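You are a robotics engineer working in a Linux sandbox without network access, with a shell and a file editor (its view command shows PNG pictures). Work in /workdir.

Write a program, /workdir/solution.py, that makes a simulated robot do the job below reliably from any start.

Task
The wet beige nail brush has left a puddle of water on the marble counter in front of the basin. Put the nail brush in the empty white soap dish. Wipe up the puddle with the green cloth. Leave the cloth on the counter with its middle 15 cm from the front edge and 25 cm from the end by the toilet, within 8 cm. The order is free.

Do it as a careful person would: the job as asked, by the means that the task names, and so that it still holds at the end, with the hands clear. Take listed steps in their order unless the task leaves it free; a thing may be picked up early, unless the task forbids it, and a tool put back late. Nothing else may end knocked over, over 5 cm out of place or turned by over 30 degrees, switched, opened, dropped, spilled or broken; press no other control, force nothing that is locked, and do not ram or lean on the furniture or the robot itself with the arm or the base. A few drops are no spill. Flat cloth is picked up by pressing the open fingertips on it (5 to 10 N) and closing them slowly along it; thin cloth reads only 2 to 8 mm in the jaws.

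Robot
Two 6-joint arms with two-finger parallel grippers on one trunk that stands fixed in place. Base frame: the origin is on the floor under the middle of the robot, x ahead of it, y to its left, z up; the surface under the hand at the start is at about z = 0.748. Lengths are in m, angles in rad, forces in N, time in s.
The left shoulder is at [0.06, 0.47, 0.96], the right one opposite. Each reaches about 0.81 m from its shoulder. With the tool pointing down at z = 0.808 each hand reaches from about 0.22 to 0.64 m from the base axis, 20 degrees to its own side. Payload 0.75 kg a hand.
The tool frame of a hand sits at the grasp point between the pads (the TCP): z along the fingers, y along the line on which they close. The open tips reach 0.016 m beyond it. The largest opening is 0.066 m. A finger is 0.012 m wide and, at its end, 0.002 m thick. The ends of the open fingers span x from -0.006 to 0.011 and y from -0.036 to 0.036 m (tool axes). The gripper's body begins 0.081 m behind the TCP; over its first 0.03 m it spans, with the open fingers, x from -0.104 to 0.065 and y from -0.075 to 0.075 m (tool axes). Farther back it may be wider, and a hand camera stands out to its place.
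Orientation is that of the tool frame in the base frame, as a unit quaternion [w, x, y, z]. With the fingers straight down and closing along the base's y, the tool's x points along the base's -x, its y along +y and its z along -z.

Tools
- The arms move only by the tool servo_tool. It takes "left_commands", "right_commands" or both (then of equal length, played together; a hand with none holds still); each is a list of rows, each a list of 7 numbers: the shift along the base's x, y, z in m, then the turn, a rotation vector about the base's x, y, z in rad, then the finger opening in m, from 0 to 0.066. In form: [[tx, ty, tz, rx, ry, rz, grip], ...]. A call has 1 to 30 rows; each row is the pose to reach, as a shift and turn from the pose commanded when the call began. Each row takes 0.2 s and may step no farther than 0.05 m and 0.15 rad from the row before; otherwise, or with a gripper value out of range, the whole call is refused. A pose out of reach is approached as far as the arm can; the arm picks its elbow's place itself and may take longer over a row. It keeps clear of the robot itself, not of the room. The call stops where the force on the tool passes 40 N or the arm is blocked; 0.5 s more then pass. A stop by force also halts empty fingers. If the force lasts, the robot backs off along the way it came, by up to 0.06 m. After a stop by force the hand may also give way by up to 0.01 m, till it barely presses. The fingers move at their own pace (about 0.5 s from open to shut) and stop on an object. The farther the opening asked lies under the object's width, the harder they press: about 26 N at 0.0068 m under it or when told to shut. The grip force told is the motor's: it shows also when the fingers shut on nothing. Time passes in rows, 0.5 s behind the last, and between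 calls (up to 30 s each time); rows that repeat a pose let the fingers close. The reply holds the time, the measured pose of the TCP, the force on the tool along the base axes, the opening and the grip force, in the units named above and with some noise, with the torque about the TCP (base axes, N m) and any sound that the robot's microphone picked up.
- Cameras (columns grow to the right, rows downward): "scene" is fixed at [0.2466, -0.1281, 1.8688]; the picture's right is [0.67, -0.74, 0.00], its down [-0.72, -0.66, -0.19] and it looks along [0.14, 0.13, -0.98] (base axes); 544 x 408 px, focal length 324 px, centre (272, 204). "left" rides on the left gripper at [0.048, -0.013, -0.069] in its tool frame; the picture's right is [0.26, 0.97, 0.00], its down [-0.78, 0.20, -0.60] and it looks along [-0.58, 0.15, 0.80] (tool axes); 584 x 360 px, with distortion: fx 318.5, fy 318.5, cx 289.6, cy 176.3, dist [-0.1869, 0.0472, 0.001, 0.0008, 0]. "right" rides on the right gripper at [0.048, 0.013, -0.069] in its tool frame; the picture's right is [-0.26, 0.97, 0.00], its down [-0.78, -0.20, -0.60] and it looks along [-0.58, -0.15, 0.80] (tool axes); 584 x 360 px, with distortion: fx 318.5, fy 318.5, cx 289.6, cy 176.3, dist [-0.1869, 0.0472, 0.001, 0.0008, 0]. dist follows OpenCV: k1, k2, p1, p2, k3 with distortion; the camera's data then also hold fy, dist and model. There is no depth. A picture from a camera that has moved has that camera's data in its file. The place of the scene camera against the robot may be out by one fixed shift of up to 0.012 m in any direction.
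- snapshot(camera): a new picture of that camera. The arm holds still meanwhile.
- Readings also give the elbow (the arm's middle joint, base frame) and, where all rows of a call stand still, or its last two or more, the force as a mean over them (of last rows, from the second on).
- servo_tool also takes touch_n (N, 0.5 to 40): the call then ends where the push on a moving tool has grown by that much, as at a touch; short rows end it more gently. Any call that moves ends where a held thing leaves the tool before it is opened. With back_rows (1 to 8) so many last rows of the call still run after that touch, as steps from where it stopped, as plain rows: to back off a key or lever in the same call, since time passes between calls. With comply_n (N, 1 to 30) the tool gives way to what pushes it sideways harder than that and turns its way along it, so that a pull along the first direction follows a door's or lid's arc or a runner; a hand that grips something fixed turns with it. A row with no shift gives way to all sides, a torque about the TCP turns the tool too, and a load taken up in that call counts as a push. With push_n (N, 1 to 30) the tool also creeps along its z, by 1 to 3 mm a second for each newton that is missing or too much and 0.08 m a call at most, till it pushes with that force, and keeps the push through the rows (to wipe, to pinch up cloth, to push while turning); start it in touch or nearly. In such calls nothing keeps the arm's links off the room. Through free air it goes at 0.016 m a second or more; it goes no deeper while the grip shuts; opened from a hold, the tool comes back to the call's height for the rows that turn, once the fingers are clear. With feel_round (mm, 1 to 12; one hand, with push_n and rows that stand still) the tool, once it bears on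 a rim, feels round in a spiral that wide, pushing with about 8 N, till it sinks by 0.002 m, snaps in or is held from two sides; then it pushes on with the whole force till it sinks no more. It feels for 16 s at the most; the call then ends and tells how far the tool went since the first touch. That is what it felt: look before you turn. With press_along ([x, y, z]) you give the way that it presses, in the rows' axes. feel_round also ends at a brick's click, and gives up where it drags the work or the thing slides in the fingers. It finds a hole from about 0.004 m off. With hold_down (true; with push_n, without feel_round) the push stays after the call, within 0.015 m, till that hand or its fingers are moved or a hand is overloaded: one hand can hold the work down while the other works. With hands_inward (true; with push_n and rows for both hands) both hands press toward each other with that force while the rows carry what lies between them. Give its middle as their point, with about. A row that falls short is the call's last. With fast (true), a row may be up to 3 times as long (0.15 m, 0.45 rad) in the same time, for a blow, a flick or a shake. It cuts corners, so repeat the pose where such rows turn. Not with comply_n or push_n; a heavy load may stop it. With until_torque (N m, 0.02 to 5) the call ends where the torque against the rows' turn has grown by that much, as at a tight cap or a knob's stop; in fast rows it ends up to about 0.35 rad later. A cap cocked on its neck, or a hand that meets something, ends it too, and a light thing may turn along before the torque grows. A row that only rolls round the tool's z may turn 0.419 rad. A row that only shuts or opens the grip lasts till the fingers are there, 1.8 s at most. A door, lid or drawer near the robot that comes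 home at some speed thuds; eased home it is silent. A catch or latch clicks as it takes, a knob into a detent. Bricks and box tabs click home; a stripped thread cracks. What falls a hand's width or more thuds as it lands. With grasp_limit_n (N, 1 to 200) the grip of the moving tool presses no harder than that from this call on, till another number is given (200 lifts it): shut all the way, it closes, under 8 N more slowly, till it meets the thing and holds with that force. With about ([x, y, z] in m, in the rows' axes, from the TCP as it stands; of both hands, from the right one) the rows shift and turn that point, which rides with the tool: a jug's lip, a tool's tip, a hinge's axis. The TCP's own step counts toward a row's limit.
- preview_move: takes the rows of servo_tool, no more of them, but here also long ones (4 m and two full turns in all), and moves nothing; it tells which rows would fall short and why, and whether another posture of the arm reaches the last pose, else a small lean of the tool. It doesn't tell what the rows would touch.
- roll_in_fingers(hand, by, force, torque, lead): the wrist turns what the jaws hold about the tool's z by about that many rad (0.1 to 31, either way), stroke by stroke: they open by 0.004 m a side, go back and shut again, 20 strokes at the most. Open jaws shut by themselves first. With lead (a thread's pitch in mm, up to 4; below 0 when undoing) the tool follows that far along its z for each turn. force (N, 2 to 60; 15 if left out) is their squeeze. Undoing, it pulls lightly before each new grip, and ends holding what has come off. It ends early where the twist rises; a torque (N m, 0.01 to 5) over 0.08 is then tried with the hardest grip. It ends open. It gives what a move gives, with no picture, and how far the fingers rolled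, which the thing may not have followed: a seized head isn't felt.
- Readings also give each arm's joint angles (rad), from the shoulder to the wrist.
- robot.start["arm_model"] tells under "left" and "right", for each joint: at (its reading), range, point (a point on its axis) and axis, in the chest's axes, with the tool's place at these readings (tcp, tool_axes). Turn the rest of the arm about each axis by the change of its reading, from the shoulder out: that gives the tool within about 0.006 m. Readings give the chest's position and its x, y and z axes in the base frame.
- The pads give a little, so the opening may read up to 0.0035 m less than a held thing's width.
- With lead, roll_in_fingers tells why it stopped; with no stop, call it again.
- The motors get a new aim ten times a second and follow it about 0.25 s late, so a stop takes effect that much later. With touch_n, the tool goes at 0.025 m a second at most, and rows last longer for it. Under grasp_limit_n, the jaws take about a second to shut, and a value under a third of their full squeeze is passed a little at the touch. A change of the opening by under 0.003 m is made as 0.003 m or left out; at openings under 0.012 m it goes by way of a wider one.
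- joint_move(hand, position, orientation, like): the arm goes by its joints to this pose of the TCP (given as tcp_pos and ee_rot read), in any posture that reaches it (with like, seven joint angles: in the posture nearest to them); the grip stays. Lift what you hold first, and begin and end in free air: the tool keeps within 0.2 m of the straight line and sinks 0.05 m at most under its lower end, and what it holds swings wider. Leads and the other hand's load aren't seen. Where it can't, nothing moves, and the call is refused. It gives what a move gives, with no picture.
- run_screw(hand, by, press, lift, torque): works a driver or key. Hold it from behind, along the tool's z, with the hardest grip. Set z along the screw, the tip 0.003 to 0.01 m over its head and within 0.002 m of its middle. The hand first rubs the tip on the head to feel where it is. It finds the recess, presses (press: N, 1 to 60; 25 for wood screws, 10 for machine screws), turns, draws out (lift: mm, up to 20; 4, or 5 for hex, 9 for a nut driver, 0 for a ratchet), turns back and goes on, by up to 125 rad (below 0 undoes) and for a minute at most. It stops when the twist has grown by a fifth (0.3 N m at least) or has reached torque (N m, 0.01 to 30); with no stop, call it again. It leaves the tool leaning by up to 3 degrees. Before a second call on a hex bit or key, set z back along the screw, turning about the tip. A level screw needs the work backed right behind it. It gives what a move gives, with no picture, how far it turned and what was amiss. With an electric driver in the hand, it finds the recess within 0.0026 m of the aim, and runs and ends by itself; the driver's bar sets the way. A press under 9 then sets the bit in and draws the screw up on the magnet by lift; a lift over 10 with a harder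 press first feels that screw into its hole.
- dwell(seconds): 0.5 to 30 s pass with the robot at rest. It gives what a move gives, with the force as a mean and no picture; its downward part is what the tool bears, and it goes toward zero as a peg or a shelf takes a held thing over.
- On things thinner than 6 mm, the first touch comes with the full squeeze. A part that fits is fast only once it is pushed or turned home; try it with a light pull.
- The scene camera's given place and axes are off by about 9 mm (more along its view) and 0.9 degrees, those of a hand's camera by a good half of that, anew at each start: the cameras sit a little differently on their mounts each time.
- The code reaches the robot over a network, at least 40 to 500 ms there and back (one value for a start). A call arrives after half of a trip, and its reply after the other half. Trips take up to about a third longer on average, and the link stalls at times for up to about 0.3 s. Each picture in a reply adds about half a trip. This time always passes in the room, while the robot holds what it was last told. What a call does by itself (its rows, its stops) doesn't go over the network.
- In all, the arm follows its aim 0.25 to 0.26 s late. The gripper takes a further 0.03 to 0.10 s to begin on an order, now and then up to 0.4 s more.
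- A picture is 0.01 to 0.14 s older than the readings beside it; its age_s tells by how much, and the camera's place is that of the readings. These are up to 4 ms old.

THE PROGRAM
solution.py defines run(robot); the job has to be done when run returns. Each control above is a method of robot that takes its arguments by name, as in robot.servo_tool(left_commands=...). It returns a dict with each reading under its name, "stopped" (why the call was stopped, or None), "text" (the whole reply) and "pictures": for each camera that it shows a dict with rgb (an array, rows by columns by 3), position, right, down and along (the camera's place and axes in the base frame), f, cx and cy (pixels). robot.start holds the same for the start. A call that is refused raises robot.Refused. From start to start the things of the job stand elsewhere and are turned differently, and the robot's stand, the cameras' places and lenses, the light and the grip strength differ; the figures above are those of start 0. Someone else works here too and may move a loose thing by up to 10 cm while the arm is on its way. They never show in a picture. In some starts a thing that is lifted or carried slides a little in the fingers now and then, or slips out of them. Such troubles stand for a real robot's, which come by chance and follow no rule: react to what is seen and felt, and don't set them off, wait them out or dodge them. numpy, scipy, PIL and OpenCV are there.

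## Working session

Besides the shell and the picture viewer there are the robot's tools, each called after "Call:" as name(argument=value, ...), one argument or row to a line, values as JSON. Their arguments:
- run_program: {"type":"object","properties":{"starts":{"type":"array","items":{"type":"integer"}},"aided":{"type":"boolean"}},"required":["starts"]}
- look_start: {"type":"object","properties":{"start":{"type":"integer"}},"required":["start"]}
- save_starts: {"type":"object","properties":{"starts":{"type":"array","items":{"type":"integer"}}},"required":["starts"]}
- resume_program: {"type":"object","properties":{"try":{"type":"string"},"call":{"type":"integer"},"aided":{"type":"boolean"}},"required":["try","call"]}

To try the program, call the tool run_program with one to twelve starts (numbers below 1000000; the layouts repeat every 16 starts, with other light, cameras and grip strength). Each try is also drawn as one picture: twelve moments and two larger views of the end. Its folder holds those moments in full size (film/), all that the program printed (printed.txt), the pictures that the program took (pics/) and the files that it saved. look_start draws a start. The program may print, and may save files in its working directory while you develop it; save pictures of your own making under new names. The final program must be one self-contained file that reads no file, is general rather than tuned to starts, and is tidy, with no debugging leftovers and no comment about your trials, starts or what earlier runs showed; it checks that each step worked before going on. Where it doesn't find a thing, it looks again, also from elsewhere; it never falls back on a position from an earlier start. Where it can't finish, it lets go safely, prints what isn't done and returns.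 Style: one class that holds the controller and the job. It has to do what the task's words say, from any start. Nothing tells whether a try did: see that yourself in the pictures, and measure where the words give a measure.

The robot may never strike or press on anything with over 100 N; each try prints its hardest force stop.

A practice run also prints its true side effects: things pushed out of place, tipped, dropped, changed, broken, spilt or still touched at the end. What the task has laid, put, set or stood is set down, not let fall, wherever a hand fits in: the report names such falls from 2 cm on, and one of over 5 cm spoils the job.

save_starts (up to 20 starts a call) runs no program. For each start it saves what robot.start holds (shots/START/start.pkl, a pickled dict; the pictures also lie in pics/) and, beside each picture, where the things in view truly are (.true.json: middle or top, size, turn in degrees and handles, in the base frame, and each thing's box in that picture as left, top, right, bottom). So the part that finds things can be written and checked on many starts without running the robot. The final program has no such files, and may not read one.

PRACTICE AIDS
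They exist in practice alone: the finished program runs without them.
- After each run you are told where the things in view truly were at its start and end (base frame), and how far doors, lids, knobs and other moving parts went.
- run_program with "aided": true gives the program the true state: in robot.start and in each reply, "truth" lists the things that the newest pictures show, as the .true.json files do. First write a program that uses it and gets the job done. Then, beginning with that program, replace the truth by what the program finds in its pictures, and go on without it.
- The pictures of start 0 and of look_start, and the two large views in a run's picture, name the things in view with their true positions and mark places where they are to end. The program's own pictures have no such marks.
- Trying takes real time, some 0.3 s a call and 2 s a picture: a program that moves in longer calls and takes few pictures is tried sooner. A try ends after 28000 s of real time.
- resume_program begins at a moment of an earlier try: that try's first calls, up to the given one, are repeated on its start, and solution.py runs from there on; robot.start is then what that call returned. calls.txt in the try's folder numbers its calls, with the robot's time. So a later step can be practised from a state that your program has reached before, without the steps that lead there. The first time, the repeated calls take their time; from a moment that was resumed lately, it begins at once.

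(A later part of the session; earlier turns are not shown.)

```bash
cd /workdir && wc -l core.py && sed -n 1,420p core.py
```

```text
816 core.py
"""Puts the nail brush in the soap dish, wipes up the puddle and leaves the cloth at its place.

A tool pose is a position and (yaw, pitch, roll): all zero is straight down and closing along y,
and a positive pitch points the fingers forward. A thing's pose is (x, y, yaw); a box is
(least x, greatest x, least y, greatest y). All is in the base frame unless it says otherwise.
"""
from itertools import product

import cv2
import numpy as np
from scipy.spatial.transform import Rotation

UP = np.array([0.0, 0.0, 1.0])
COUNTER_Z = 0.748
WORK_AREA = (0.19, 0.62, -0.62, 0.35)
CLOTH_AREA = (0.17, 0.82, -0.40, 0.62)
STRIP_DEPTH = 0.27                    # of the counter in front of the basin
FROM_FRONT, FROM_END = 0.15, 0.25     # where the cloth is to end

# Outlines: size, corner radius, height over the counter, the tint that sets them off from it,
# and how clearly the part in sight has to show.
BRUSH = dict(name="nail brush", length=0.095, width=0.036, corner=0.012, height=0.030, tint="red", clarity=0.45)
DISH = dict(name="soap dish", length=0.125, width=0.090, corner=0.024, height=0.024, tint="blue", clarity=0.6)
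DISH_FLOOR = 0.009
CARRY_Z = COUNTER_Z + 0.078           # the held brush just clears the dish's rim
CLOTH_CARRY_Z = COUNTER_Z + 0.135     # the hanging cloth clears the tray's rim

HANDS = ("left", "right")
SHOULDER = {"left": np.array([0.06, 0.47, 0.96]), "right": np.array([0.06, -0.47, 0.96])}
PARK = {"left": (0.30, 0.52, 1.0), "right": (0.30, -0.64, 1.0)}
STAND_X, STAND_Z = 0.187, 0.830       # front and top of the robot's stand, with a margin
OPEN = 0.066
# In tool axes: points on the gripper's hull, the outline of the open +y finger as the hand's
# camera sees it, and the places that this camera may have against its nominal one.
HULL = np.array([(x * (0.010 + 0.3 * back), y * (0.040 + 0.38 * back), -back)
                 for x, y, back in product((-1, 1), (-1, 1), np.linspace(-0.016, 0.081, 25))]
                + list(product((-0.104, 0.075), (-0.04, 0.04), (-0.07,))))
FINGER = np.array([[0.0152, 0.0499, -0.014], [0.0107, 0.0326, 0.016],
                   [-0.0001, 0.0330, 0.016], [-0.0092, 0.0350, -0.014]])
MOUNT_SHIFTS = np.array(list(product(np.arange(-0.015, 0.0151, 0.001), repeat=3)))


# ---------------------------------------------------------------- geometry

def wrap(angle, period=2 * np.pi):
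    return (angle + period / 2) % period - period / 2


def level_axes(yaw):
    return Rotation.from_euler("z", yaw).as_matrix()


def tool_axes(yaw, pitch, roll):
    return Rotation.from_euler("ZYX", [yaw, -pitch, roll]).as_matrix() * [-1, 1, -1]


def bearing(hand, point):
    return np.arctan2(point[1] - SHOULDER[hand][1], point[0] - SHOULDER[hand][0])


def apart(a, b):
    return np.hypot(a[0] - b[0], a[1] - b[1])


def around(point, radius):
    return point[0] - radius, point[0] + radius, point[1] - radius, point[1] + radius


def fits(hand, position, angles):
    """Whether the wrist is within easy reach and the gripper clear of the robot's stand."""
    axes = tool_axes(*angles)
    stretch = np.linalg.norm(position - 0.2 * axes[:, 2] - SHOULDER[hand])
    hull = position + HULL @ axes.T
    return 0.16 < stretch < 0.572 and np.all((hull[:, 0] > STAND_X) | (hull[:, 2] > STAND_Z))


def outline(thing, count=36):
    """Evenly spaced points on a thing's outline and their outward normals, in its own axes."""
    half = np.array([thing["length"], thing["width"]]) / 2 - thing["corner"]
    turn = (np.arange(65) + 0.5) * np.pi / 32
    ring = np.stack([np.cos(turn), np.sin(turn)], -1)
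    ring = np.sign(ring) * half + thing["corner"] * ring
    way = np.r_[0, np.cumsum(np.linalg.norm(np.diff(ring, axis=0), axis=1))]
    at = np.linspace(0, way[-1], count, endpoint=False)
    points = np.stack([np.interp(at, way, ring[:, i]) for i in (0, 1)], -1)
    normals = points - np.clip(points, -half, half)
    return points, normals / np.linalg.norm(normals, axis=1, keepdims=True)


def brush_top(pose, raised=0.0):
    return np.array([pose[0], pose[1], COUNTER_Z + BRUSH["height"] + raised])


def brush_body():
    """Points just round the brush, in its own axes, from the middle of its top."""
    return np.array([(*point, z) for point in 1.05 * outline(BRUSH)[0] for z in (-BRUSH["height"], 0.002)])


# ---------------------------------------------------------------- pictures

def project(picture, points):
    offset = points - picture["position"]
    depth = np.maximum(offset @ picture["along"], 1e-3)
    x, y = (np.clip(offset @ picture[axis] / depth, -1.6, 1.6) for axis in ("right", "down"))
    k1, k2, p1, p2, k3 = picture.get("dist", (0, 0, 0, 0, 0))
    r2 = x * x + y * y
    gain = 1 + r2 * (k1 + r2 * (k2 + r2 * k3))
    u = x * gain + 2 * p1 * x * y + p2 * (r2 + 2 * x * x)
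    v = y * gain + 2 * p2 * x * y + p1 * (r2 + 2 * y * y)
    return np.stack([picture["cx"] + picture["f"] * u,
                     picture["cy"] + picture.get("fy", picture["f"]) * v], -1).astype(np.float32)


def sample(image, pixels):
    return cv2.remap(image, pixels, None, cv2.INTER_LINEAR, borderMode=cv2.BORDER_CONSTANT)


def silhouette(picture, points):
    return [cv2.convexHull(np.int32(project(picture, points)))]


def finger_outline(side, gap, stretch=1.0):
    corners = FINGER.copy()
    corners[[0, 3]] = corners[[1, 2]] + stretch * (corners[[0, 3]] - corners[[1, 2]])
    corners[:, 1] = side * (corners[:, 1] - (OPEN - gap) / 2)
    return np.concatenate([np.linspace(a, b, 8, endpoint=False) for a, b in zip(corners, corners[1:])])


def mount_votes(picture, tcp, axes):
    """For each of MOUNT_SHIFTS, how well the open fingers' outline then meets their dark edges."""
    light = np.log(cv2.GaussianBlur(picture["rgb"].astype(np.float32).mean(2), (0, 0), 1.2) + 8)
    votes = 0
    for side in (-1, 1):
        points = tcp + finger_outline(side, OPEN) @ axes.T
        along = np.gradient(project(picture, points), axis=0)
        outward = along[:, ::-1] * np.float32([-side, side]) / np.linalg.norm(along, axis=1, keepdims=True)
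        pixels = project(picture, points - (MOUNT_SHIFTS @ axes.T)[:, None])
        step = sample(light, pixels + 2.5 * outward) - sample(light, pixels - 2.5 * outward)
        votes = votes + np.tanh(step / 0.5).mean(1)
    return votes


def free_view(picture, tcp, axes, gap, load):
    """1 where a hand's picture looks past the fingers and their load (points in tool axes), else 0."""
    hidden = np.zeros(picture["rgb"].shape[:2], np.uint8)
    for side in (-1, 1):
        edge = project(picture, tcp + finger_outline(side, gap, 2.2) @ axes.T)
        far = picture["cx"] + side * 900
        cv2.fillPoly(hidden, [np.int32([[far, edge[0, 1]], *edge, [edge[-1, 0], 900], [far, 900]])], 1)
    if load is not None:
        cv2.fillPoly(hidden, silhouette(picture, tcp + load @ axes.T), 1)
    _, parts = cv2.connectedComponents(1 - cv2.dilate(hidden, np.ones((11, 11))))
    return np.float32((parts > 0) & np.isin(parts, parts[0]))


def plan_view(picture, z, box, cell, blur):
    """The picture laid on a level plane (rows along x): tints and light as logarithms, NaN where unseen."""
    x, y = np.meshgrid(np.arange(box[0], box[1], cell), np.arange(box[2], box[3], cell), indexing="ij")
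    pixels = project(picture, np.stack([x, y, np.full_like(x, z)], -1))
    seen = sample(picture["free"], pixels) > 0.99
    rgb = sample(cv2.GaussianBlur(picture["rgb"].astype(np.float32), (0, 0), 0.7), pixels) * seen[..., None]
    weight = np.where(seen, cv2.GaussianBlur(np.float32(seen), (0, 0), blur / cell), np.nan)
    r, g, b = np.log(cv2.GaussianBlur(rgb, (0, 0), blur / cell) / weight[..., None] + 4).transpose(2, 0, 1)
    return dict(x=x, y=y, cell=cell, seen=seen, red=r - g, blue=b - (r + g) / 2, light=(r + g + b) / 3)


def is_cloth(view):
    return (view["red"] < -0.3) & (view["blue"] < 0.3)


def match(picture, thing, box, yaws, cell, raised=0.0):
    """The best pose of a thing's outline in box, and the shares of it that show and that are in sight.

    The surroundings of coloured cloths count as unseen, and what is nearly black is no part of a thing.
    """
    pad = int((thing["length"] / 2 + 0.015) / cell) + 2
    wider = np.add(box, pad * cell * np.array([-1, 1, -1, 1]))
    view = plan_view(picture, COUNTER_Z + thing["height"] + raised, wider, cell, 0.8 * cell)
    cloths = cv2.dilate(np.uint8(view["red"] < -0.2), np.ones((int(0.033 / cell) | 1,) * 2))
    outside = np.where(cloths, np.nan, view[thing["tint"]])
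    inside = outside - 9 * (view["light"] < np.log(np.median(picture["rgb"]) + 4) - 1.25)
    blur = max(0.002 + cell, 2.2 * (picture["position"][2] - COUNTER_Z) / picture["f"])
    rows, columns = np.subtract(outside.shape, 2 * pad)
    points, normals = outline(thing)
    found = []
    for yaw in yaws:
        inner, outer = (np.rint((points + reach * normals) @ level_axes(yaw)[:2, :2].T / cell).astype(int) + pad
                        for reach in (-blur, blur))
        steps = np.array([inside[a:a + rows, b:b + columns] - outside[c:c + rows, d:d + columns]
                          for (a, b), (c, d) in zip(inner, outer)])
        shown, sight = np.tanh(np.fmax(steps, 0) / 0.12).mean(0), np.isfinite(steps).mean(0)
        merit = cv2.GaussianBlur(shown - 0.4 * sight, (0, 0), 1.0)
        i, j = np.unravel_index(np.argmax(merit), merit.shape)
        pose = np.array([view["x"][i + pad, 0], view["y"][0, j + pad], yaw])
        found.append((merit[i, j], pose, shown[i, j], sight[i, j]))
    return max(found, key=lambda entry: entry[0])[1:]


def locate(picture, thing, box, raised=0.0, least=0.33, yaws=np.radians(np.arange(0, 180, 10))):
    """The pose of the brush or the dish, or None unless the least share of its outline shows."""
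    pose, _, _ = match(picture, thing, box, yaws, 0.003, raised)
    yaws = pose[2] + np.radians(np.arange(-9, 10, 1.5))
    pose, shown, sight = match(picture, thing, around(pose, 0.008), yaws, 0.001, raised)
    return pose if shown > max(least, thing["clarity"] * sight) else None


def locate_dish_under(picture, brush):
    body = brush_top(brush, DISH_FLOOR) + brush_body() @ level_axes(brush[2]).T
    free = cv2.fillPoly(picture["free"].copy(), silhouette(picture, body), 0)
    return locate(dict(picture, free=free), DISH, around(brush, 0.05))


def lies_in(picture, brush, dish, slack):
    """Whether the brush lies flat in the dish. An end that rests on the rim makes it look longer."""
    matches = (match(picture, dict(BRUSH, length=length), around(brush, 0.015), brush[2:], 0.001, DISH_FLOOR)
               for length in BRUSH["length"] + 0.007 * np.arange(4))
    middle = max(matches, key=lambda entry: entry[1])[0]
    along, across = np.abs((middle[:2] - dish[:2]) @ level_axes(dish[2])[:2, :2])
    swing = BRUSH["length"] / 2 * abs(np.sin(brush[2] - dish[2]))
    return along < 0.0115 + slack and across + swing < 0.018 + slack


def brush_fills(picture, points):
    """Whether all within the outline of points is redder than the counter, as the brush is."""
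    r, g, _ = np.log(cv2.GaussianBlur(picture["rgb"].astype(np.float32), (0, 0), 3) + 4).transpose(2, 0, 1)
    within = cv2.fillPoly(np.zeros(r.shape, np.uint8), silhouette(picture, points), 1)
    palest, reddest = np.percentile((r - g)[within > 0], [10, 90]) - np.percentile((r - g)[picture["free"] > 0], 75)
    return palest > 0.15 * reddest


def patches(view, mask, least_area):
    """The (x, y) points of each connected patch of mask that lies wholly in the view, the largest first."""
    count, labels = cv2.connectedComponents(np.uint8(mask))
    cut = set(labels[[0, -1]].ravel()) | set(labels[:, [0, -1]].ravel())
    found = [np.c_[view["x"][labels == n], view["y"][labels == n]] for n in range(1, count) if n not in cut]
    return sorted((p for p in found if len(p) * view["cell"] ** 2 > least_area), key=len, reverse=True)


def locate_cloth(picture, box):
    view = plan_view(picture, COUNTER_Z + 0.02, box, 0.002, 0.002)
    found = patches(view, is_cloth(view), 0.002)
    return found[0].mean(0) if found else None


def wetness(view, dish, suspect=None):
    """How much bluer each cell is than dry marble is there in that light; NaN on other things.

    The dry marble's tint is fitted to the view, leaving out the suspect place and whatever stands out.
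    """
    place = view["x"], view["y"]
    covered = is_cloth(view) | ~view["seen"] | (dish is not None and apart(place, dish) < 0.085)
    covered = cv2.dilate(np.uint8(covered), np.ones((13, 13))) > 0
    trusted = dry = ~covered & (suspect is None or apart(place, suspect) > 0.055)
    tint = np.where(covered, np.nan, view["blue"] - 1.5 * view["red"])
    if trusted.mean() < 0.1:
        return tint * np.nan
    x, y, light = (view[name] - view[name][trusted].mean() for name in ("x", "y", "light"))
    terms = np.stack([np.ones_like(x), x, y, x * x, x * y, y * y, light, light * x, light * y], -1)
    damping = np.diag([0, 0, 0, 0, 0, 0, 0.04, 0.004, 0.004]) ** 2 + 1e-12 * np.eye(9)
    for _ in range(4):
        used = terms[dry]
        rest = tint - terms @ np.linalg.solve(used.T @ used + len(used) * damping, used.T @ tint[dry])
        dry = trusted & (np.abs(rest) < 3.7 * np.median(np.abs(rest[dry])) + 0.005)
    return rest


def locate_puddle(picture, box, dish, suspect=None):
    view = plan_view(picture, COUNTER_Z, box, 0.002, 0.004)
    found = patches(view, wetness(view, dish, suspect) > 0.09, 0.001)
    return found[0] if found else None


def locate_drops(picture, puddle, dish):
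    """The points of what is left of a puddle, or None."""
    view = plan_view(picture, COUNTER_Z, around(puddle.mean(0), 0.11), 0.001, 0.002)
    found = [drop for drop in patches(view, wetness(view, dish, puddle.mean(0)) > 0.11, 0.00002)
             if apart(puddle.T, drop.mean(0)).min() < 0.035]
    return np.concatenate(found) if found else None


def first_peak(places, strengths, least):
    above = np.flatnonzero(strengths > least)
    return places[above[0] + np.argmax(strengths[above[0]:above[0] + 8])] if above.size else np.nan


def lower_quartile(values, least_count):
    """Of each column; zero where too few of its cells were seen."""
    return np.nanpercentile(np.where(np.isfinite(values).sum(0) < least_count, 0, values), 25, axis=0)


def locate_corner(picture):
    """x of the counter's front edge and y of its left end: the first long, sharp lines from within."""
    view = plan_view(picture, COUNTER_Z, (0.22, 0.54, 0.30, 0.72), 0.002, 0.0015)
    colour = np.stack([view["light"], 2 * view["blue"], 2 * view["red"]], -1)
    colour = np.mean([colour[i:i - 8:4] for i in range(8)], axis=0)
    sharp = np.linalg.norm(colour[:, 8:-4] - colour[:, 4:-8] - (colour[:, 12:] - colour[:, :-12]) / 3, axis=-1)
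    lines = [[np.roll(row, round(slant * (i - len(sharp) / 2))) for i, row in enumerate(sharp)]
             for slant in np.linspace(-0.24, 0.24, 9)]
    strength = np.max([lower_quartile(np.array(line), 12) for line in lines], axis=0)
    end = first_peak(view["y"][0, 6:-6], strength, 0.065)
    if np.isnan(end):
        return np.nan, np.nan
    view = plan_view(picture, COUNTER_Z, (0.10, 0.32, end - 0.22, end - 0.015), 0.002, 0.002)
    blue = view["blue"][::-1].T
    return first_peak(view["x"][::-1, 0][3:-3], lower_quartile(blue[:, 6:] - blue[:, :-6], 30), 0.045), end


class Job:
    """The arms' controller and the job. A step that can't be finished raises RuntimeError."""

    def __init__(self, robot):
        self.robot = robot
        self.reading = robot.start
        self.grip = dict.fromkeys(HANDS, OPEN)
        self.load = dict.fromkeys(HANDS)
        self.votes = {hand: mount_votes(robot.start["pictures"][hand], self.tcp(hand), self.axes(hand))
                      for hand in HANDS}
        self.dish = None
        self.corner = None

    # ------------------------------------------------------------ readings and looks

    def tcp(self, hand):
        return np.array(self.reading[hand + "_tcp_pos"])

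    def axes(self, hand):
        return Rotation.from_quat(np.roll(self.reading[hand + "_ee_rot"], -1)).as_matrix()

    def angles(self, hand):
        """The yaw is counted from the arm's bearing, as the wrist's last joint turns."""
        yaw, pitch, roll = Rotation.from_matrix(self.axes(hand) * [-1, 1, -1]).as_euler("ZYX")
        toward = bearing(hand, self.tcp(hand))
        return np.array([toward + wrap(yaw - toward), -pitch, roll])

    def gap(self, hand):
        return self.reading[hand + "_finger_gap"]

    def bears(self, hand):
        """Whether something holds the hand up by more than the joints' friction could."""
        return self.reading[hand + "_ft_force"][2] > 19

    def look(self, camera):
        """A new picture; a hand's is set right by the fingers that show in it."""
        picture = dict(self.robot.snapshot(camera=camera)["pictures"][camera])
        if camera == "scene":
            return dict(picture, free=np.ones(picture["rgb"].shape[:2], np.float32))
        tcp, axes = self.tcp(camera), self.axes(camera)
        if self.gap(camera) > OPEN - 0.002:
            self.votes[camera] += mount_votes(picture, tcp, axes)
        picture["position"] = picture["position"] + axes @ MOUNT_SHIFTS[np.argmax(self.votes[camera])]
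        return dict(picture, free=free_view(picture, tcp, axes, self.gap(camera), self.load[camera]))

    def look_at(self, hand, place, yaw=None, height=0.11):
        """A picture from the hand over a place, leaning as little as its reach allows."""
        point = np.array([place[0], place[1], COUNTER_Z + 0.03])
        for pitch in np.arange(0, 0.75, 0.05):
            angles = (bearing(hand, point) if yaw is None else yaw, pitch, 0)
            position = point + tool_axes(*angles) @ [0.45 * height, 0, -height]
            if fits(hand, position, angles):
                break
        self.travel(hand, position, angles)
        return self.look(hand)

    def search(self, name, find, use_scene=True):
        """What find makes of the scene picture, else of the hands' pictures along the counter."""
        self.park()
        found = find(self.look("scene")) if use_scene else None
        for y, x in product((-0.05, -0.25, -0.45, 0.15, 0.35), (0.32, 0.55)):
            if found is not None:
                break
            hand = "left" if y > 0 else "right"
            self.park("right" if y > 0 else "left")
            found = find(self.look_at(hand, (x, y), height=0.2))
        if found is None:
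            raise RuntimeError(f"the {name} wasn't found")
        return found

    # ------------------------------------------------------------ moves

    def servo(self, hand, rows, **options):
        """Plays rows; False if they were stopped."""
        commands = {hand + "_commands": np.array(rows, float).tolist()}
        self.reading = self.robot.servo_tool(**commands, **options)
        return not self.reading["stopped"]

    def droop(self, hand, position):
        """How much too low a long move would end: the arm sags with its reach, and its friction changes sides."""
        outward = apart(position, SHOULDER[hand]) - apart(self.tcp(hand), SHOULDER[hand])
        held_back = 0.0013 * np.clip(self.reading[hand + "_ft_force"][2], -10, 10)
        return held_back + 0.085 * outward - 0.007 * np.tanh(outward / 0.02) + 0.003

    def glide(self, hand, position, angles, step, **options):
        """Plays the straight way to a pose, a long one in parts; False if it was stopped."""
        for _ in range(4):
            start, back = self.angles(hand), self.axes(hand).T
            shift, turn = position - self.tcp(hand), angles - start
            if np.hypot(*shift[:2]) > 0.05:
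                shift[2] += self.droop(hand, position)
            count = int(max(np.linalg.norm(shift) / step, np.abs(turn).sum() / 0.14)) + 1
            rows = [[*share * shift, *Rotation.from_matrix(tool_axes(*start + share * turn) @ back).as_rotvec(),
                     self.grip[hand]] for share in np.arange(1, min(count, 20) + 1) / count]
            if not self.servo(hand, rows, **options) or count <= 20:
                break
        return not self.reading["stopped"]

    def move(self, hand, position, angles=None, step=0.04, tolerance=0.012, tries=3, **options):
        """Goes to a pose, making up for what the soft joints fall short; False if it was stopped."""
        angles = self.angles(hand) if angles is None else np.array(angles)
        for _ in range(tries):
            if not self.glide(hand, position, angles, step, **options) or self.bears(hand):
                return False
            aligned = np.abs(angles - self.angles(hand)).max() < 0.05
            if aligned and np.linalg.norm(position - self.tcp(hand)) < tolerance:
                break
        return True

    def rise(self, hand, z):
        if self.tcp(hand)[2] < z - 0.008:
            self.move(hand, np.r_[self.tcp(hand)[:2], z], step=0.02, tolerance=0.008)
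```

```bash
cd /workdir && sed -n 420,900p core.py
```

```text
    def travel(self, hand, position, angles, **options):
        """Goes to a pose through free air, first rising clear of what stands on the counter."""
        self.rise(hand, min(position[2], COUNTER_Z + 0.11))
        return self.move(hand, np.array(position), angles, **options)

    def park(self, *hands):
        for hand in hands or HANDS:
            if np.linalg.norm(self.tcp(hand) - PARK[hand]) > 0.05:
                self.travel(hand, PARK[hand], (0, 0, 0), tolerance=0.04)

    def set_grip(self, hand, opening):
        self.grip[hand] = opening
        self.servo(hand, [[0, 0, 0, 0, 0, 0, opening]])

    def let_go(self, hand):
        """Opens the hand a little where it is, draws it up and opens it fully."""
        if self.grip[hand] == OPEN:
            return
        self.load[hand] = None
        self.set_grip(hand, min(self.gap(hand) + 0.018, OPEN) if self.gap(hand) > 0.025 else 0.04)
        self.rise(hand, self.tcp(hand)[2] + 0.04)
        self.set_grip(hand, OPEN)

    def press(self, hand, rows, force):
        return self.servo(hand, rows, push_n=force, press_along=[0, 0, -1])

    def press_down(self, hand, force=7):
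        """Sinks till the hand bears on something, or is stopped."""
        for _ in range(4):
            before = self.tcp(hand)[2]
            finished = self.press(hand, [[0, 0, 0, 0, 0, 0, self.grip[hand]]] * 10, force)
            if not finished or before - self.tcp(hand)[2] < 0.004:
                return

    def tool_pose(self, hand, centre, yaw, level=0.0, slides=(0, 0.008, -0.008, 0.016, -0.016, 0.024, -0.024)):
        """The pose that closes across yaw at centre, or slid along it, and is nearest to the pitch level."""
        toward, now = bearing(hand, centre), self.angles(hand)[0]
        headings = toward + wrap(yaw - toward, np.pi) + np.array([-np.pi, 0, np.pi])
        options = product(headings[np.abs(headings - toward) < 2.4], np.arange(-0.3, 0.51, 0.05),
                          np.arange(-0.25, 0.26, 0.05), slides)

        def cost(option):
            heading, pitch, roll, slide = option
            return (abs(pitch - level) + 2.5 * abs(roll) + 12 * abs(slide)
                    + 0.1 * abs(heading - toward) + 0.05 * abs(heading - now))

        for *angles, slide in sorted(options, key=cost):
            position = centre + slide * level_axes(angles[0])[:, 0]
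            if fits(hand, position, angles):
                return position, angles
        return None

    def heading(self, hand, thing):
        """The yaw along a thing that lies nearest to the hand's present one, within the wrist's range."""
        toward, now = bearing(hand, thing), self.angles(hand)[0]
        yaw = now + wrap(thing[2] - now, np.pi)
        return yaw if abs(yaw - toward) < 2.4 else toward + wrap(thing[2] - toward, np.pi)

    def miss(self, hand, position, angles):
        """How far the hand is from a pose: along its heading, across it, in height and in yaw."""
        return np.abs([*(position - self.tcp(hand)) @ level_axes(angles[0]), angles[0] - self.angles(hand)[0]])

    # ------------------------------------------------------------ the brush

    def raised(self, brush):
        """By how much the hand works higher at a place: over the dish its fingertips stay above the rim."""
        return DISH_FLOOR + 0.005 if apart(brush, self.dish) < 0.055 else 0.0

    def holds_brush(self, hand):
        return 0.025 < self.gap(hand) < 0.05

    def sits_level(self, hand):
        """Whether the held brush's top still shows where it was gripped: it doesn't once it has tipped."""
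        top = self.load[hand][1::2]
        core = 0.6 * top + 0.4 * top.mean(0)
        return brush_fills(self.look(hand), self.tcp(hand) + core @ self.axes(hand).T)

    def find(self, thing, use_scene=True):
        return self.search(thing["name"], lambda picture: locate(picture, thing, WORK_AREA), use_scene)

    def take_brush(self, hand, brush):
        """Steers the hand onto the brush, looking after every move, and lifts it. Returns the hold or None."""
        raised, from_afar = self.raised(brush), True
        for _ in range(14):
            pose = self.tool_pose(hand, brush_top(brush, raised), brush[2])
            if pose is None:
                return None
            position, angles = pose
            along, across, height, turn = self.miss(hand, position, angles)
            slack = 1.7 if height < 0.02 else 1.0
            if from_afar:
                self.travel(hand, position + tool_axes(*angles) @ [0.05, 0, -0.11], angles, tolerance=0.025)
            elif along > 0.01 * slack or across > 0.007 * slack or turn > 0.1 * slack:
                self.travel(hand, position + 0.04 * UP, angles, step=0.02, tolerance=0.006)
            elif self.tcp(hand)[2] > position[2] + 0.004:
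                self.move(hand, np.r_[self.tcp(hand)[:2], position[2]], step=0.008, tolerance=0.003, touch_n=22)
                if self.bears(hand):        # a finger has come down on something: start anew and grip higher
                    raised, from_afar = raised + 0.012, True
                    continue
            else:
                return self.lift_brush(hand, brush_top(brush, raised))
            if raised and not from_afar:    # from close by, a brush that leans on the rim seems to lie elsewhere
                continue
            seen = locate(self.look(hand), BRUSH, around(brush, 0.11), raised)
            if seen is None and from_afar:
                return None
            from_afar = seen is None or apart(seen, brush) > 0.04
            brush = brush if seen is None else seen
        return None

    def lift_brush(self, hand, top):
        """Closes and lifts. The hold tells the hand's pitch and its place against the middle of the brush's top."""
        self.set_grip(hand, 0.0)
        yaw, pitch, _ = self.angles(hand)
        slide, _, above = (self.tcp(hand) - top) @ level_axes(yaw)
        self.load[hand] = (brush_body() - [slide, 0, above]) @ tool_axes(0, pitch, 0)
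        if self.holds_brush(hand):
            self.rise(hand, CARRY_Z)
        if self.holds_brush(hand):
            return dict(top=top, pitch=pitch, slide=slide, above=above, carry_z=CARRY_Z)
        self.let_go(hand)
        return None

    def carry(self, hand, hold, position, angles, **options):
        """Takes the brush along low over the counter; False if it is no longer held."""
        self.rise(hand, hold["carry_z"])
        self.move(hand, np.r_[position[:2], hold["carry_z"]], angles, step=0.025, **options)
        return self.holds_brush(hand)

    def pose_to_lay(self, hand, hold, place):
        centre = brush_top(place, self.raised(place)) + hold["above"] * UP
        pose = self.tool_pose(hand, centre, place[2], hold["pitch"], [hold["slide"]])
        if pose is None:
            raise RuntimeError("the place for the nail brush is out of reach")
        return pose

    def hover(self, hand, hold, place):
        """Brings the brush over a place, a little short as the arm stretches when it presses; False if it fell."""
        position, angles = self.pose_to_lay(hand, hold, place)
        if self.carry(hand, hold, position, angles):
            over = position + level_axes(bearing(hand, position)) @ [-0.004, 0, 0.018]
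            self.move(hand, over, angles, step=0.01, tolerance=0.003, tries=4)
        return self.holds_brush(hand)

    def set_down(self, hand):
        """Lowers the brush till it rests and lets go; False if it was no longer held."""
        if self.holds_brush(hand):
            self.press_down(hand)
        held = self.holds_brush(hand)
        self.let_go(hand)
        return held

    def lay_brush(self, hand, hold, place):
        if self.holds_brush(hand):
            self.hover(hand, hold, place)
        self.set_down(hand)

    def side_view(self, hand, position, angles):
        """A place beside position from which most of the dish's rim shows past the held brush."""
        picture = self.look(hand)
        rim = outline(DISH)[0] @ level_axes(self.dish[2])[:, :2].T + [*self.dish[:2], COUNTER_Z + DISH["height"]]

        def merit(place):
            points = self.tcp(hand) + (rim - place) @ tool_axes(*angles) @ self.axes(hand).T
            in_sight = sample(picture["free"], project(picture, points[None])).mean()
            return in_sight - apart(place, position) - 0.3 * apart(place, self.tcp(hand))

        places = (np.array([position[0] + dx, position[1] + dy, CARRY_Z])
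                  for dx, dy in product(np.arange(-0.1, 0.101, 0.02), repeat=2))
        return max((p for p in places if p[0] > STAND_X + 0.06 and fits(hand, p, angles)), key=merit, default=position)

    def dish_from_beside(self, hand):
        """The dish as the loaded hand sees it, else as the scene camera does, or None."""
        yaws = self.dish[2] + np.radians(np.arange(-30, 31, 10))
        seen = locate(self.look(hand), DISH, around(self.dish, 0.11), least=0.12, yaws=yaws)
        return locate(self.look("scene"), DISH, WORK_AREA) if seen is None else seen

    def dish_below(self, hand, dish):
        """Whether the rim, as far as it shows past the held brush, is where it was seen."""
        _, shown, sight = match(self.look(hand), DISH, around(dish, 0.008), dish[2] + np.radians([-4, 0, 4]), 0.001)
        return shown > max(0.04, DISH["clarity"] * sight)

    def put_in_dish(self, hand, hold):
        """Finds the dish from beside it and sets the brush down there; False if it ended elsewhere or fell."""
        for _ in range(4):
            position, angles = self.pose_to_lay(hand, hold, self.dish)
            if not self.carry(hand, hold, self.side_view(hand, position, angles), angles, tolerance=0.008):
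                break
            if not self.sits_level(hand):
                hold["carry_z"] += 0.04     # its low end has to clear the rim on the way to a new grip
                break
            seen = self.dish_from_beside(hand)
            if seen is None:
                break
            if apart(seen, self.dish) > 0.035:
                self.dish = seen
            elif self.hover(hand, hold, seen) and self.dish_below(hand, seen):
                return self.set_down(hand)
            if not self.holds_brush(hand):
                break
        self.lay_brush(hand, hold, self.free_place(hand))
        return False

    def free_place(self, hand):
        """A place for the brush near the robot's middle, away from the dish."""
        places = [np.array([x, y, 0.0]) for y, x in product((0.02, -0.04, -0.10, -0.16), (0.27, 0.35))]
        return max((place for place in places if self.tool_pose(hand, brush_top(place), 0.0)),
                   key=lambda place: min(apart(place, self.dish), 0.14))

    def settle_brush(self, hand):
        """Whether the brush lies well in the dish, after shifting it there if it rests on the side."""
        for attempt in range(3):
            picture = self.look_at(hand, self.dish, self.heading(hand, self.dish))
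            brush = locate(picture, BRUSH, around(self.dish, 0.05), DISH_FLOOR)
            dish = None if brush is None else locate_dish_under(picture, brush)
            if dish is None:
                return False
            self.dish = dish
            if lies_in(picture, brush, dish, 0.012 if attempt == 2 else 0.0):
                return True
            hold = self.take_brush(hand, brush) if attempt < 2 else None
            if hold is None:
                return False
            self.lay_brush(hand, hold, np.r_[hold["top"][:2] + dish[:2] - brush[:2], dish[2]])
        return False

    def stow_brush(self):
        """The right hand puts the brush in the dish; the left first brings it over if it lies too far."""
        for attempt in range(8):
            self.dish = self.find(DISH, use_scene=attempt != 5)
            brush = self.find(BRUSH, use_scene=attempt != 3)
            hand = "right" if self.tool_pose("right", brush_top(brush), brush[2]) else "left"
            hold = self.take_brush(hand, brush)
            if hold and hand == "left":
                self.lay_brush(hand, hold, self.free_place(hand))
            elif hold and self.put_in_dish(hand, hold) and self.settle_brush(hand):
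                return
        raise RuntimeError("the nail brush wouldn't go in the dish")

    def check_brush(self):
        if apart(self.find(BRUSH), self.find(DISH)) > 0.035:
            self.stow_brush()

    # ------------------------------------------------------------ the cloth and the puddle

    def holds_cloth(self):
        return self.grip["left"] == 0 and self.gap("left") > 0.0015

    def find_cloth(self):
        cloth = self.search("green cloth", lambda picture: locate_cloth(picture, CLOTH_AREA))
        seen = locate_cloth(self.look_at("left", cloth, height=0.16), around(cloth, 0.2))
        return cloth if seen is None else seen

    def measure_counter(self):
        """Finds the corner by the toilet as the median of three views that show it, else of all."""
        self.park()
        corners = []
        for place, yaw in ((0.35, 0.43), 2.0), ((0.32, 0.42), 2.4), ((0.33, 0.48), 2.2), ((0.33, 0.38), 2.2):
            corners.append(locate_corner(self.look_at("left", place, yaw, height=0.18)))
            if np.isfinite(corners).sum(0).min() >= 3:
                break
        else:
            self.park()
            corners.append(locate_corner(self.look("scene")))
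        if np.isnan(corners).all(0).any():
            raise RuntimeError("the counter's edges weren't found")
        self.corner = np.nanmedian(corners, axis=0)

    def pinch(self, cloth):
        """Presses the open fingertips on the cloth and closes them along it; False if that caught too little."""
        point = np.r_[cloth, COUNTER_Z + 0.02]
        pose = self.tool_pose("left", point, bearing("left", point), slides=-0.012 * np.arange(5))
        if pose is None:
            raise RuntimeError("the green cloth is out of reach")
        self.travel("left", pose[0] + 0.055 * UP, pose[1], tolerance=0.008)
        under = plan_view(self.look("left"), point[2], around(self.tcp("left"), 0.02), 0.002, 0.002)
        if is_cloth(under).sum() < 0.6 * under["seen"].sum():
            return False
        self.press_down("left", 8)
        self.grip["left"] = 0.0
        for _ in range(3):
            openings = [*np.arange(self.gap("left") - 0.0055, 0, -0.0055), 0, 0, 0]
            if self.press("left", [[0, 0, 0, 0, 0, 0, opening] for opening in openings], 8):
                break
        return self.gap("left") > 0.003

    def take_cloth(self):
        for _ in range(5):
            self.let_go("left")
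            if self.pinch(self.find_cloth()):
                self.rise("left", CLOTH_CARRY_Z)
                if self.holds_cloth():
                    return
        raise RuntimeError("the green cloth couldn't be picked up")

    def bring_down(self, place):
        """Carries the hanging cloth past the basin's side and presses it on the counter at a place."""
        way = [(*place, CLOTH_CARRY_Z), (*place, COUNTER_Z + 0.065)]
        if self.tcp("left")[0] > place[0] + 0.15:
            way.insert(0, (place[0] + 0.05, self.tcp("left")[1], CLOTH_CARRY_Z))
        for position in way:
            if self.holds_cloth():
                self.move("left", np.array(position), (0, 0, 0), step=0.025, tolerance=0.02)
        if self.holds_cloth():
            self.press_down("left")

    def rub(self, places):
        """Draws the pressed cloth through places; False if it is no longer held."""
        if self.tcp("left")[2] > COUNTER_Z + 0.075:
            self.bring_down(places[0])
        for place in places:
            shift = place - self.tcp("left")[:2]
            count = min(int(np.linalg.norm(shift) / 0.015) + 1, 30)
            if self.holds_cloth() and count > 1:
                self.press("left", [[*shift * i / count, 0, 0, 0, 0, 0] for i in range(1, count + 1)], 5)
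        return self.holds_cloth()

    def strokes(self, water):
        """To and fro along the counter in lanes over the water, short of the dish, and then aside."""
        low, high = water.min(0), water.max(0)
        middle, half = (low[0] + high[0]) / 2, max((high[0] - low[0]) / 2 - 0.01, 0.012)
        left, right = high[1] + 0.055, low[1] - 0.055
        if self.dish is not None and abs(self.dish[0] - middle) < 0.17:
            right = max(right, self.dish[1] + 0.15)
        near, far = max(middle - half, STAND_X + 0.08), middle + half
        return np.array([(middle, left), (middle, right), (far, right), (far, left), (near, left), (near, right),
                         (middle, right), (middle, max(left, self.corner[1] - 0.15))])

    def find_puddle(self):
        front, end = self.corner
        strip = (front + 0.04, front + STRIP_DEPTH, -0.3, end - 0.03)
        puddle = self.search("puddle", lambda picture: locate_puddle(picture, strip, self.dish))
        middle = puddle.mean(0)
        seen = locate_puddle(self.look_at("right", middle, height=0.15), around(middle, 0.11), self.dish, middle)
        return puddle if seen is None else seen

    def wipe_up(self):
        water = puddle = self.find_puddle()
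        for _ in range(5):
            self.park("right")
            if not self.holds_cloth():
                self.take_cloth()
            if self.rub(self.strokes(water)):
                water = locate_drops(self.look_at("right", puddle.mean(0), height=0.15), puddle, self.dish)
                if water is None:
                    return
        raise RuntimeError("some water is left")

    def leave_cloth(self):
        goal = self.corner + [FROM_FRONT, -FROM_END]
        self.park("right")
        for attempt in range(4):
            if self.holds_cloth():
                self.rub([goal])
            self.let_go("left")
            off = apart(self.find_cloth(), goal)
            if off < (0.04 if attempt < 3 else 0.06):
                return
            if attempt < 3:
                self.take_cloth()
        raise RuntimeError(f"the cloth lies {off:.2f} m from its place")

    # ------------------------------------------------------------ the job

    def put_down_all(self):
        for hand in HANDS:
            if self.grip[hand] == 0 and self.gap(hand) > 0.0015:
                self.press_down(hand)
            self.let_go(hand)

    def attempt(self, step, aim):
        """Runs a step; where it fails, says what isn't done and why."""
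        try:
            step()
            return True
        except (RuntimeError, self.robot.Refused) as trouble:
            print(f"Not done: {aim} ({trouble}).")
            return False

    def withdraw(self):
        self.put_down_all()
        self.park()

    def run(self):
        stowed = self.attempt(self.stow_brush, "the nail brush in the soap dish")
        self.attempt(self.put_down_all, "the nail brush set down")
        if self.attempt(self.measure_counter, "the puddle wiped up and the cloth laid at its place"):
            self.attempt(self.wipe_up, "the puddle wiped up")
            self.attempt(self.leave_cloth, "the cloth laid at its place")
        if stowed:
            self.attempt(self.check_brush, "the nail brush in the soap dish")
        self.attempt(self.withdraw, "the hands drawn back")


def run(robot):
    Job(robot).run()
```

```bash
cd /workdir && cat devtail.py && echo ------- && cat main_brush.py && echo ------ && cat main_flip.py && echo ----- && cat tmp/tk2.py && ls && ls runs | tail -30
```

```text
# ================================================================ development logging
import pickle as _pickle, time as _time
_out = open('out.txt', 'w')
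_log = []
def say(*a): print(*a, file=_out, flush=True)
def _r(a, n=3): return np.round(np.asarray(a, float), n).tolist()
class Proxy:
    def __init__(s, robot):
        s.r = robot; s.start = robot.start; s.Refused = robot.Refused; s.T = {}; s.last = robot.start; s.take(robot.start); s.n = 0
    def take(s, r):
        s.T.update({t['name']: t for t in r.get('truth', []) if 'centre' in t})
    def who(s):
        import sys
        f = sys._getframe(2); names = []
        while f and len(names) < 4:
            if 'self' in f.f_locals and isinstance(f.f_locals['self'], Job) and f.f_code.co_name not in ('servo', 'look', 'glide', 'press', '_look2', 'attempt'): names.append(f.f_code.co_name)
            f = f.f_back
        return '<'.join(names[:3])
    def servo_tool(s, **k):
        t0 = _time.time(); r = s.r.servo_tool(**k); s.last = r; s.take(r); s.n += 1
        h = 'left' if 'left_commands' in k else 'right'; rows = k[h + '_commands']
        y, p, ro = Rotation.from_matrix(Rotation.from_quat(np.roll(r[h + '_ee_rot'], -1)).as_matrix() * [-1, 1, -1]).as_euler('ZYX', degrees=True)
        t = {t['name']: t for t in r.get('truth', []) if 'centre' in t}; b = ''
        if 'nail brush' in t and 0.025 < r[h + '_finger_gap'] < 0.05:
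            b = 'inhand %s tilt %s' % (_r((np.array(t['nail brush']['centre']) - r[h + '_tcp_pos']) @ level_axes(np.radians(y)) * 1000, 0), t['nail brush']['tilt'])
        if h == 'left' and 'green cloth' in t and r[h + '_finger_gap'] < 0.025:
            c = t['green cloth']; b = 'cloth %s top %s' % (_r((np.array(c['centre']) - r[h + '_tcp_pos']) * 1000, 0), c.get('top_z'))
        say('%3d %5.1f %s n%-2d d%s -> %s %s F%s gap %.4f %s %s %s [%s] %.0fs' % (s.n, r['time'], h[0], len(rows), _r(rows[-1][:3]), _r(r[h + '_tcp_pos'], 4), [int(y), int(-p), int(ro)], _r(r[h + '_ft_force'], 0), r[h + '_finger_gap'], b,
            (r['stopped'] or '')[:110], 'REACH' if 'out of reach' in r['text'] or 'fell short' in r['text'] else '', s.who(), _time.time() - t0))
        if r.get('sound'): say('      sound', r['sound'])
        return r
    def snapshot(s, **k):
        r = s.r.snapshot(**k); s.take(r); s.n += 1
        say('%3d snap %s #%d [%s]' % (s.n, k['camera'], len(_log), s.who()), [(n[:5], t['centre'], t.get('yaw'), t.get('tilt')) for n, t in s.T.items() if any(u['name'] == n for u in r.get('truth', []))])
        return r
    def __getattr__(s, n): return getattr(s.r, n)
_look = Job.look
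def _look2(self, camera):
    p = _look(self, camera); q = dict(p); q['free'] = np.uint8(p['free'])
    _log.append((camera, q, {k: v for k, v in self.reading.items() if k not in ('pictures', 'text')}, dict(self.robot.T), self.robot.who())); return p
Job.look = _look2
_match = match
def match(picture, thing, box, yaws, cell, raised=0.0):
    r = _match(picture, thing, box, yaws, cell, raised)
    if cell < 0.002: say('      %s %s %d shown %.2f sight %.2f' % ('brush' if thing is BRUSH else 'dish', _r(r[0][:2]), np.degrees(wrap(r[0][2], np.pi)), r[1], r[2]))
    return r
def _wrap(name):
    f = globals()[name]
    def g(*a, **k):
        r = f(*a, **k)
        say('      %s ->' % name, None if r is None else (_r(r) if np.size(r) < 5 else ('n', len(r), _r(np.min(r, 0)), _r(np.max(r, 0)))))
        return r
    globals()[name] = g
for _n in ('locate_cloth', 'locate_puddle', 'locate_corner', 'lies_in', 'locate_drops'):
    if _n in globals(): _wrap(_n)
def run(robot):
    p = Proxy(robot)
    try:
        MAIN(p)
    except Exception:
        import traceback; say(traceback.format_exc()); print(traceback.format_exc()[-300:])
    finally:
        _pickle.dump(_log, open('log.pkl', 'wb'))
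def fresh(p):
    if not all(h in p.start.get('pictures', {}) for h in HANDS):
        p.start = dict(p.start, pictures={h: p.r.snapshot(camera=h)['pictures'][h] for h in HANDS})
    return p
-------
def MAIN(p):
    j = Job(fresh(p)); j.stow_brush(); say('DONE')
------
def flip(j, p, roll, height=0.075):
    h = 'right'
    for _ in range(4):
        j.dish = j.find(DISH); hold = j.take_brush(h, j.find(BRUSH))
        if hold: break
    else: raise RuntimeError('no hold')
    place = np.array([0.30, -0.06 if j.dish[1] < -0.2 else 0.02, 0.0])
    j.carry(h, hold, place, (0, 0, 0))
    j.move(h, np.array([*place[:2], COUNTER_Z + height]), (0, 0, 0), step=0.01)
    j.move(h, np.array([*place[:2], COUNTER_Z + height]), (0, 0, roll), step=0.01)
    j.press_down(h, 3); j.let_go(h); j.rise(h, 0.9); j.park()
-----
import pickle,glob,sys,numpy as np,cv2,multiprocessing as mp
sys.path.insert(0,'..')
from core import *
cv2.setNumThreads(1)
def one(d):
    out=[]
    try: log=pickle.load(open(d+'/log.pkl','rb'))
    except Exception: return out
    for i,(cam,p,r,T,who) in enumerate(log):
        b=T.get('nail brush')
        if not b or cam=='scene' or r[cam+'_finger_gap']<0.06: continue
        if not ('take_brush' in who or 'settle' in who or who==''): continue
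        if apart(r[cam+'_tcp_pos'],b['centre'])>0.13: continue
        p=dict(p,free=np.float32(p['free'])); rr=0.012 if b['centre'][2]>0.77 else 0
        pose=locate(p,BRUSH,around(b['centre'],0.05),rr)
        if pose is None:
            out.append((np.nan,np.nan,d[8:],i,b['tilt'],p['position'][2])); continue
        res=[]
        for bl in (0.001,0.0015):
            v=plan_view(p,COUNTER_Z+0.03+rr,around(pose,0.04),0.0005,bl/2)
            w=plan_view(p,COUNTER_Z+0.03+rr,around(pose,0.04),0.0005,bl*2)
            q=(np.stack([v['x'],v['y']],-1)-pose[:2])@level_axes(pose[2])[:2,:2]
            m=(abs(q[...,0])<0.03)&(abs(q[...,1])<0.01)
            res.append(np.nanmedian(np.abs(v['light']-w['light'])[m]))
        top=brush_top(pose,rr)+0.6*brush_body()[1::2]@level_axes(pose[2]).T
        L=np.log(p['rgb'].astype(np.float32).mean(2)+8)
        g=np.abs(cv2.GaussianBlur(L,(0,0),1.2)-cv2.GaussianBlur(L,(0,0),4))
        within=cv2.fillPoly(np.zeros(L.shape,np.uint8),silhouette(p,top),1)>0
        out.append((np.median(g[within]),res[0],d[8:],i,b['tilt'],p['position'][2],brush_fills(p,top)))
    return out
if __name__=='__main__':
    with mp.Pool() as P: R=sum(P.map(one,sorted(glob.glob('../runs/01[4-9]_*')+glob.glob('../runs/02[4-6]_*'))),[])
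    print(len(R))
    for r in R:
        if r[4]>150: print('BACK %.4f %.4f'%r[:2],*r[2:])
    U=[r for r in R if r[4]<150 and r[0]==r[0]]
    for r in sorted(U)[::-1][:8]: print('UP %.4f %.4f'%r[:2],*r[2:])
    print(np.percentile([r[0] for r in U],[50,90,99]),np.nanpercentile([r[1] for r in U],[50,90,99,100]))
core.py
core_015.py
core_016.py
core_017.py
core_018.py
core_022.py
dev.py
dev2.py
devtail.py
main_all.py
main_brush.py
main_exp.py
main_flip.py
main_tip.py
main_trouble.py
pics
runs
shots
solution.py
start0
tmp
021_start110
021_start111
021_start116
021_start119
022_start126
022_start127
022_start128
022_start129
022_start130
022_start131
022_start132
022_start133
022_start134
022_start135
022_start136
022_start137
023_start126
024_start126
025_start116
025_start119
025_start59
025_start77
025_start83
025_start91
026_start111
026_start116
026_start118
026_start119
026_start77
026_start83
```

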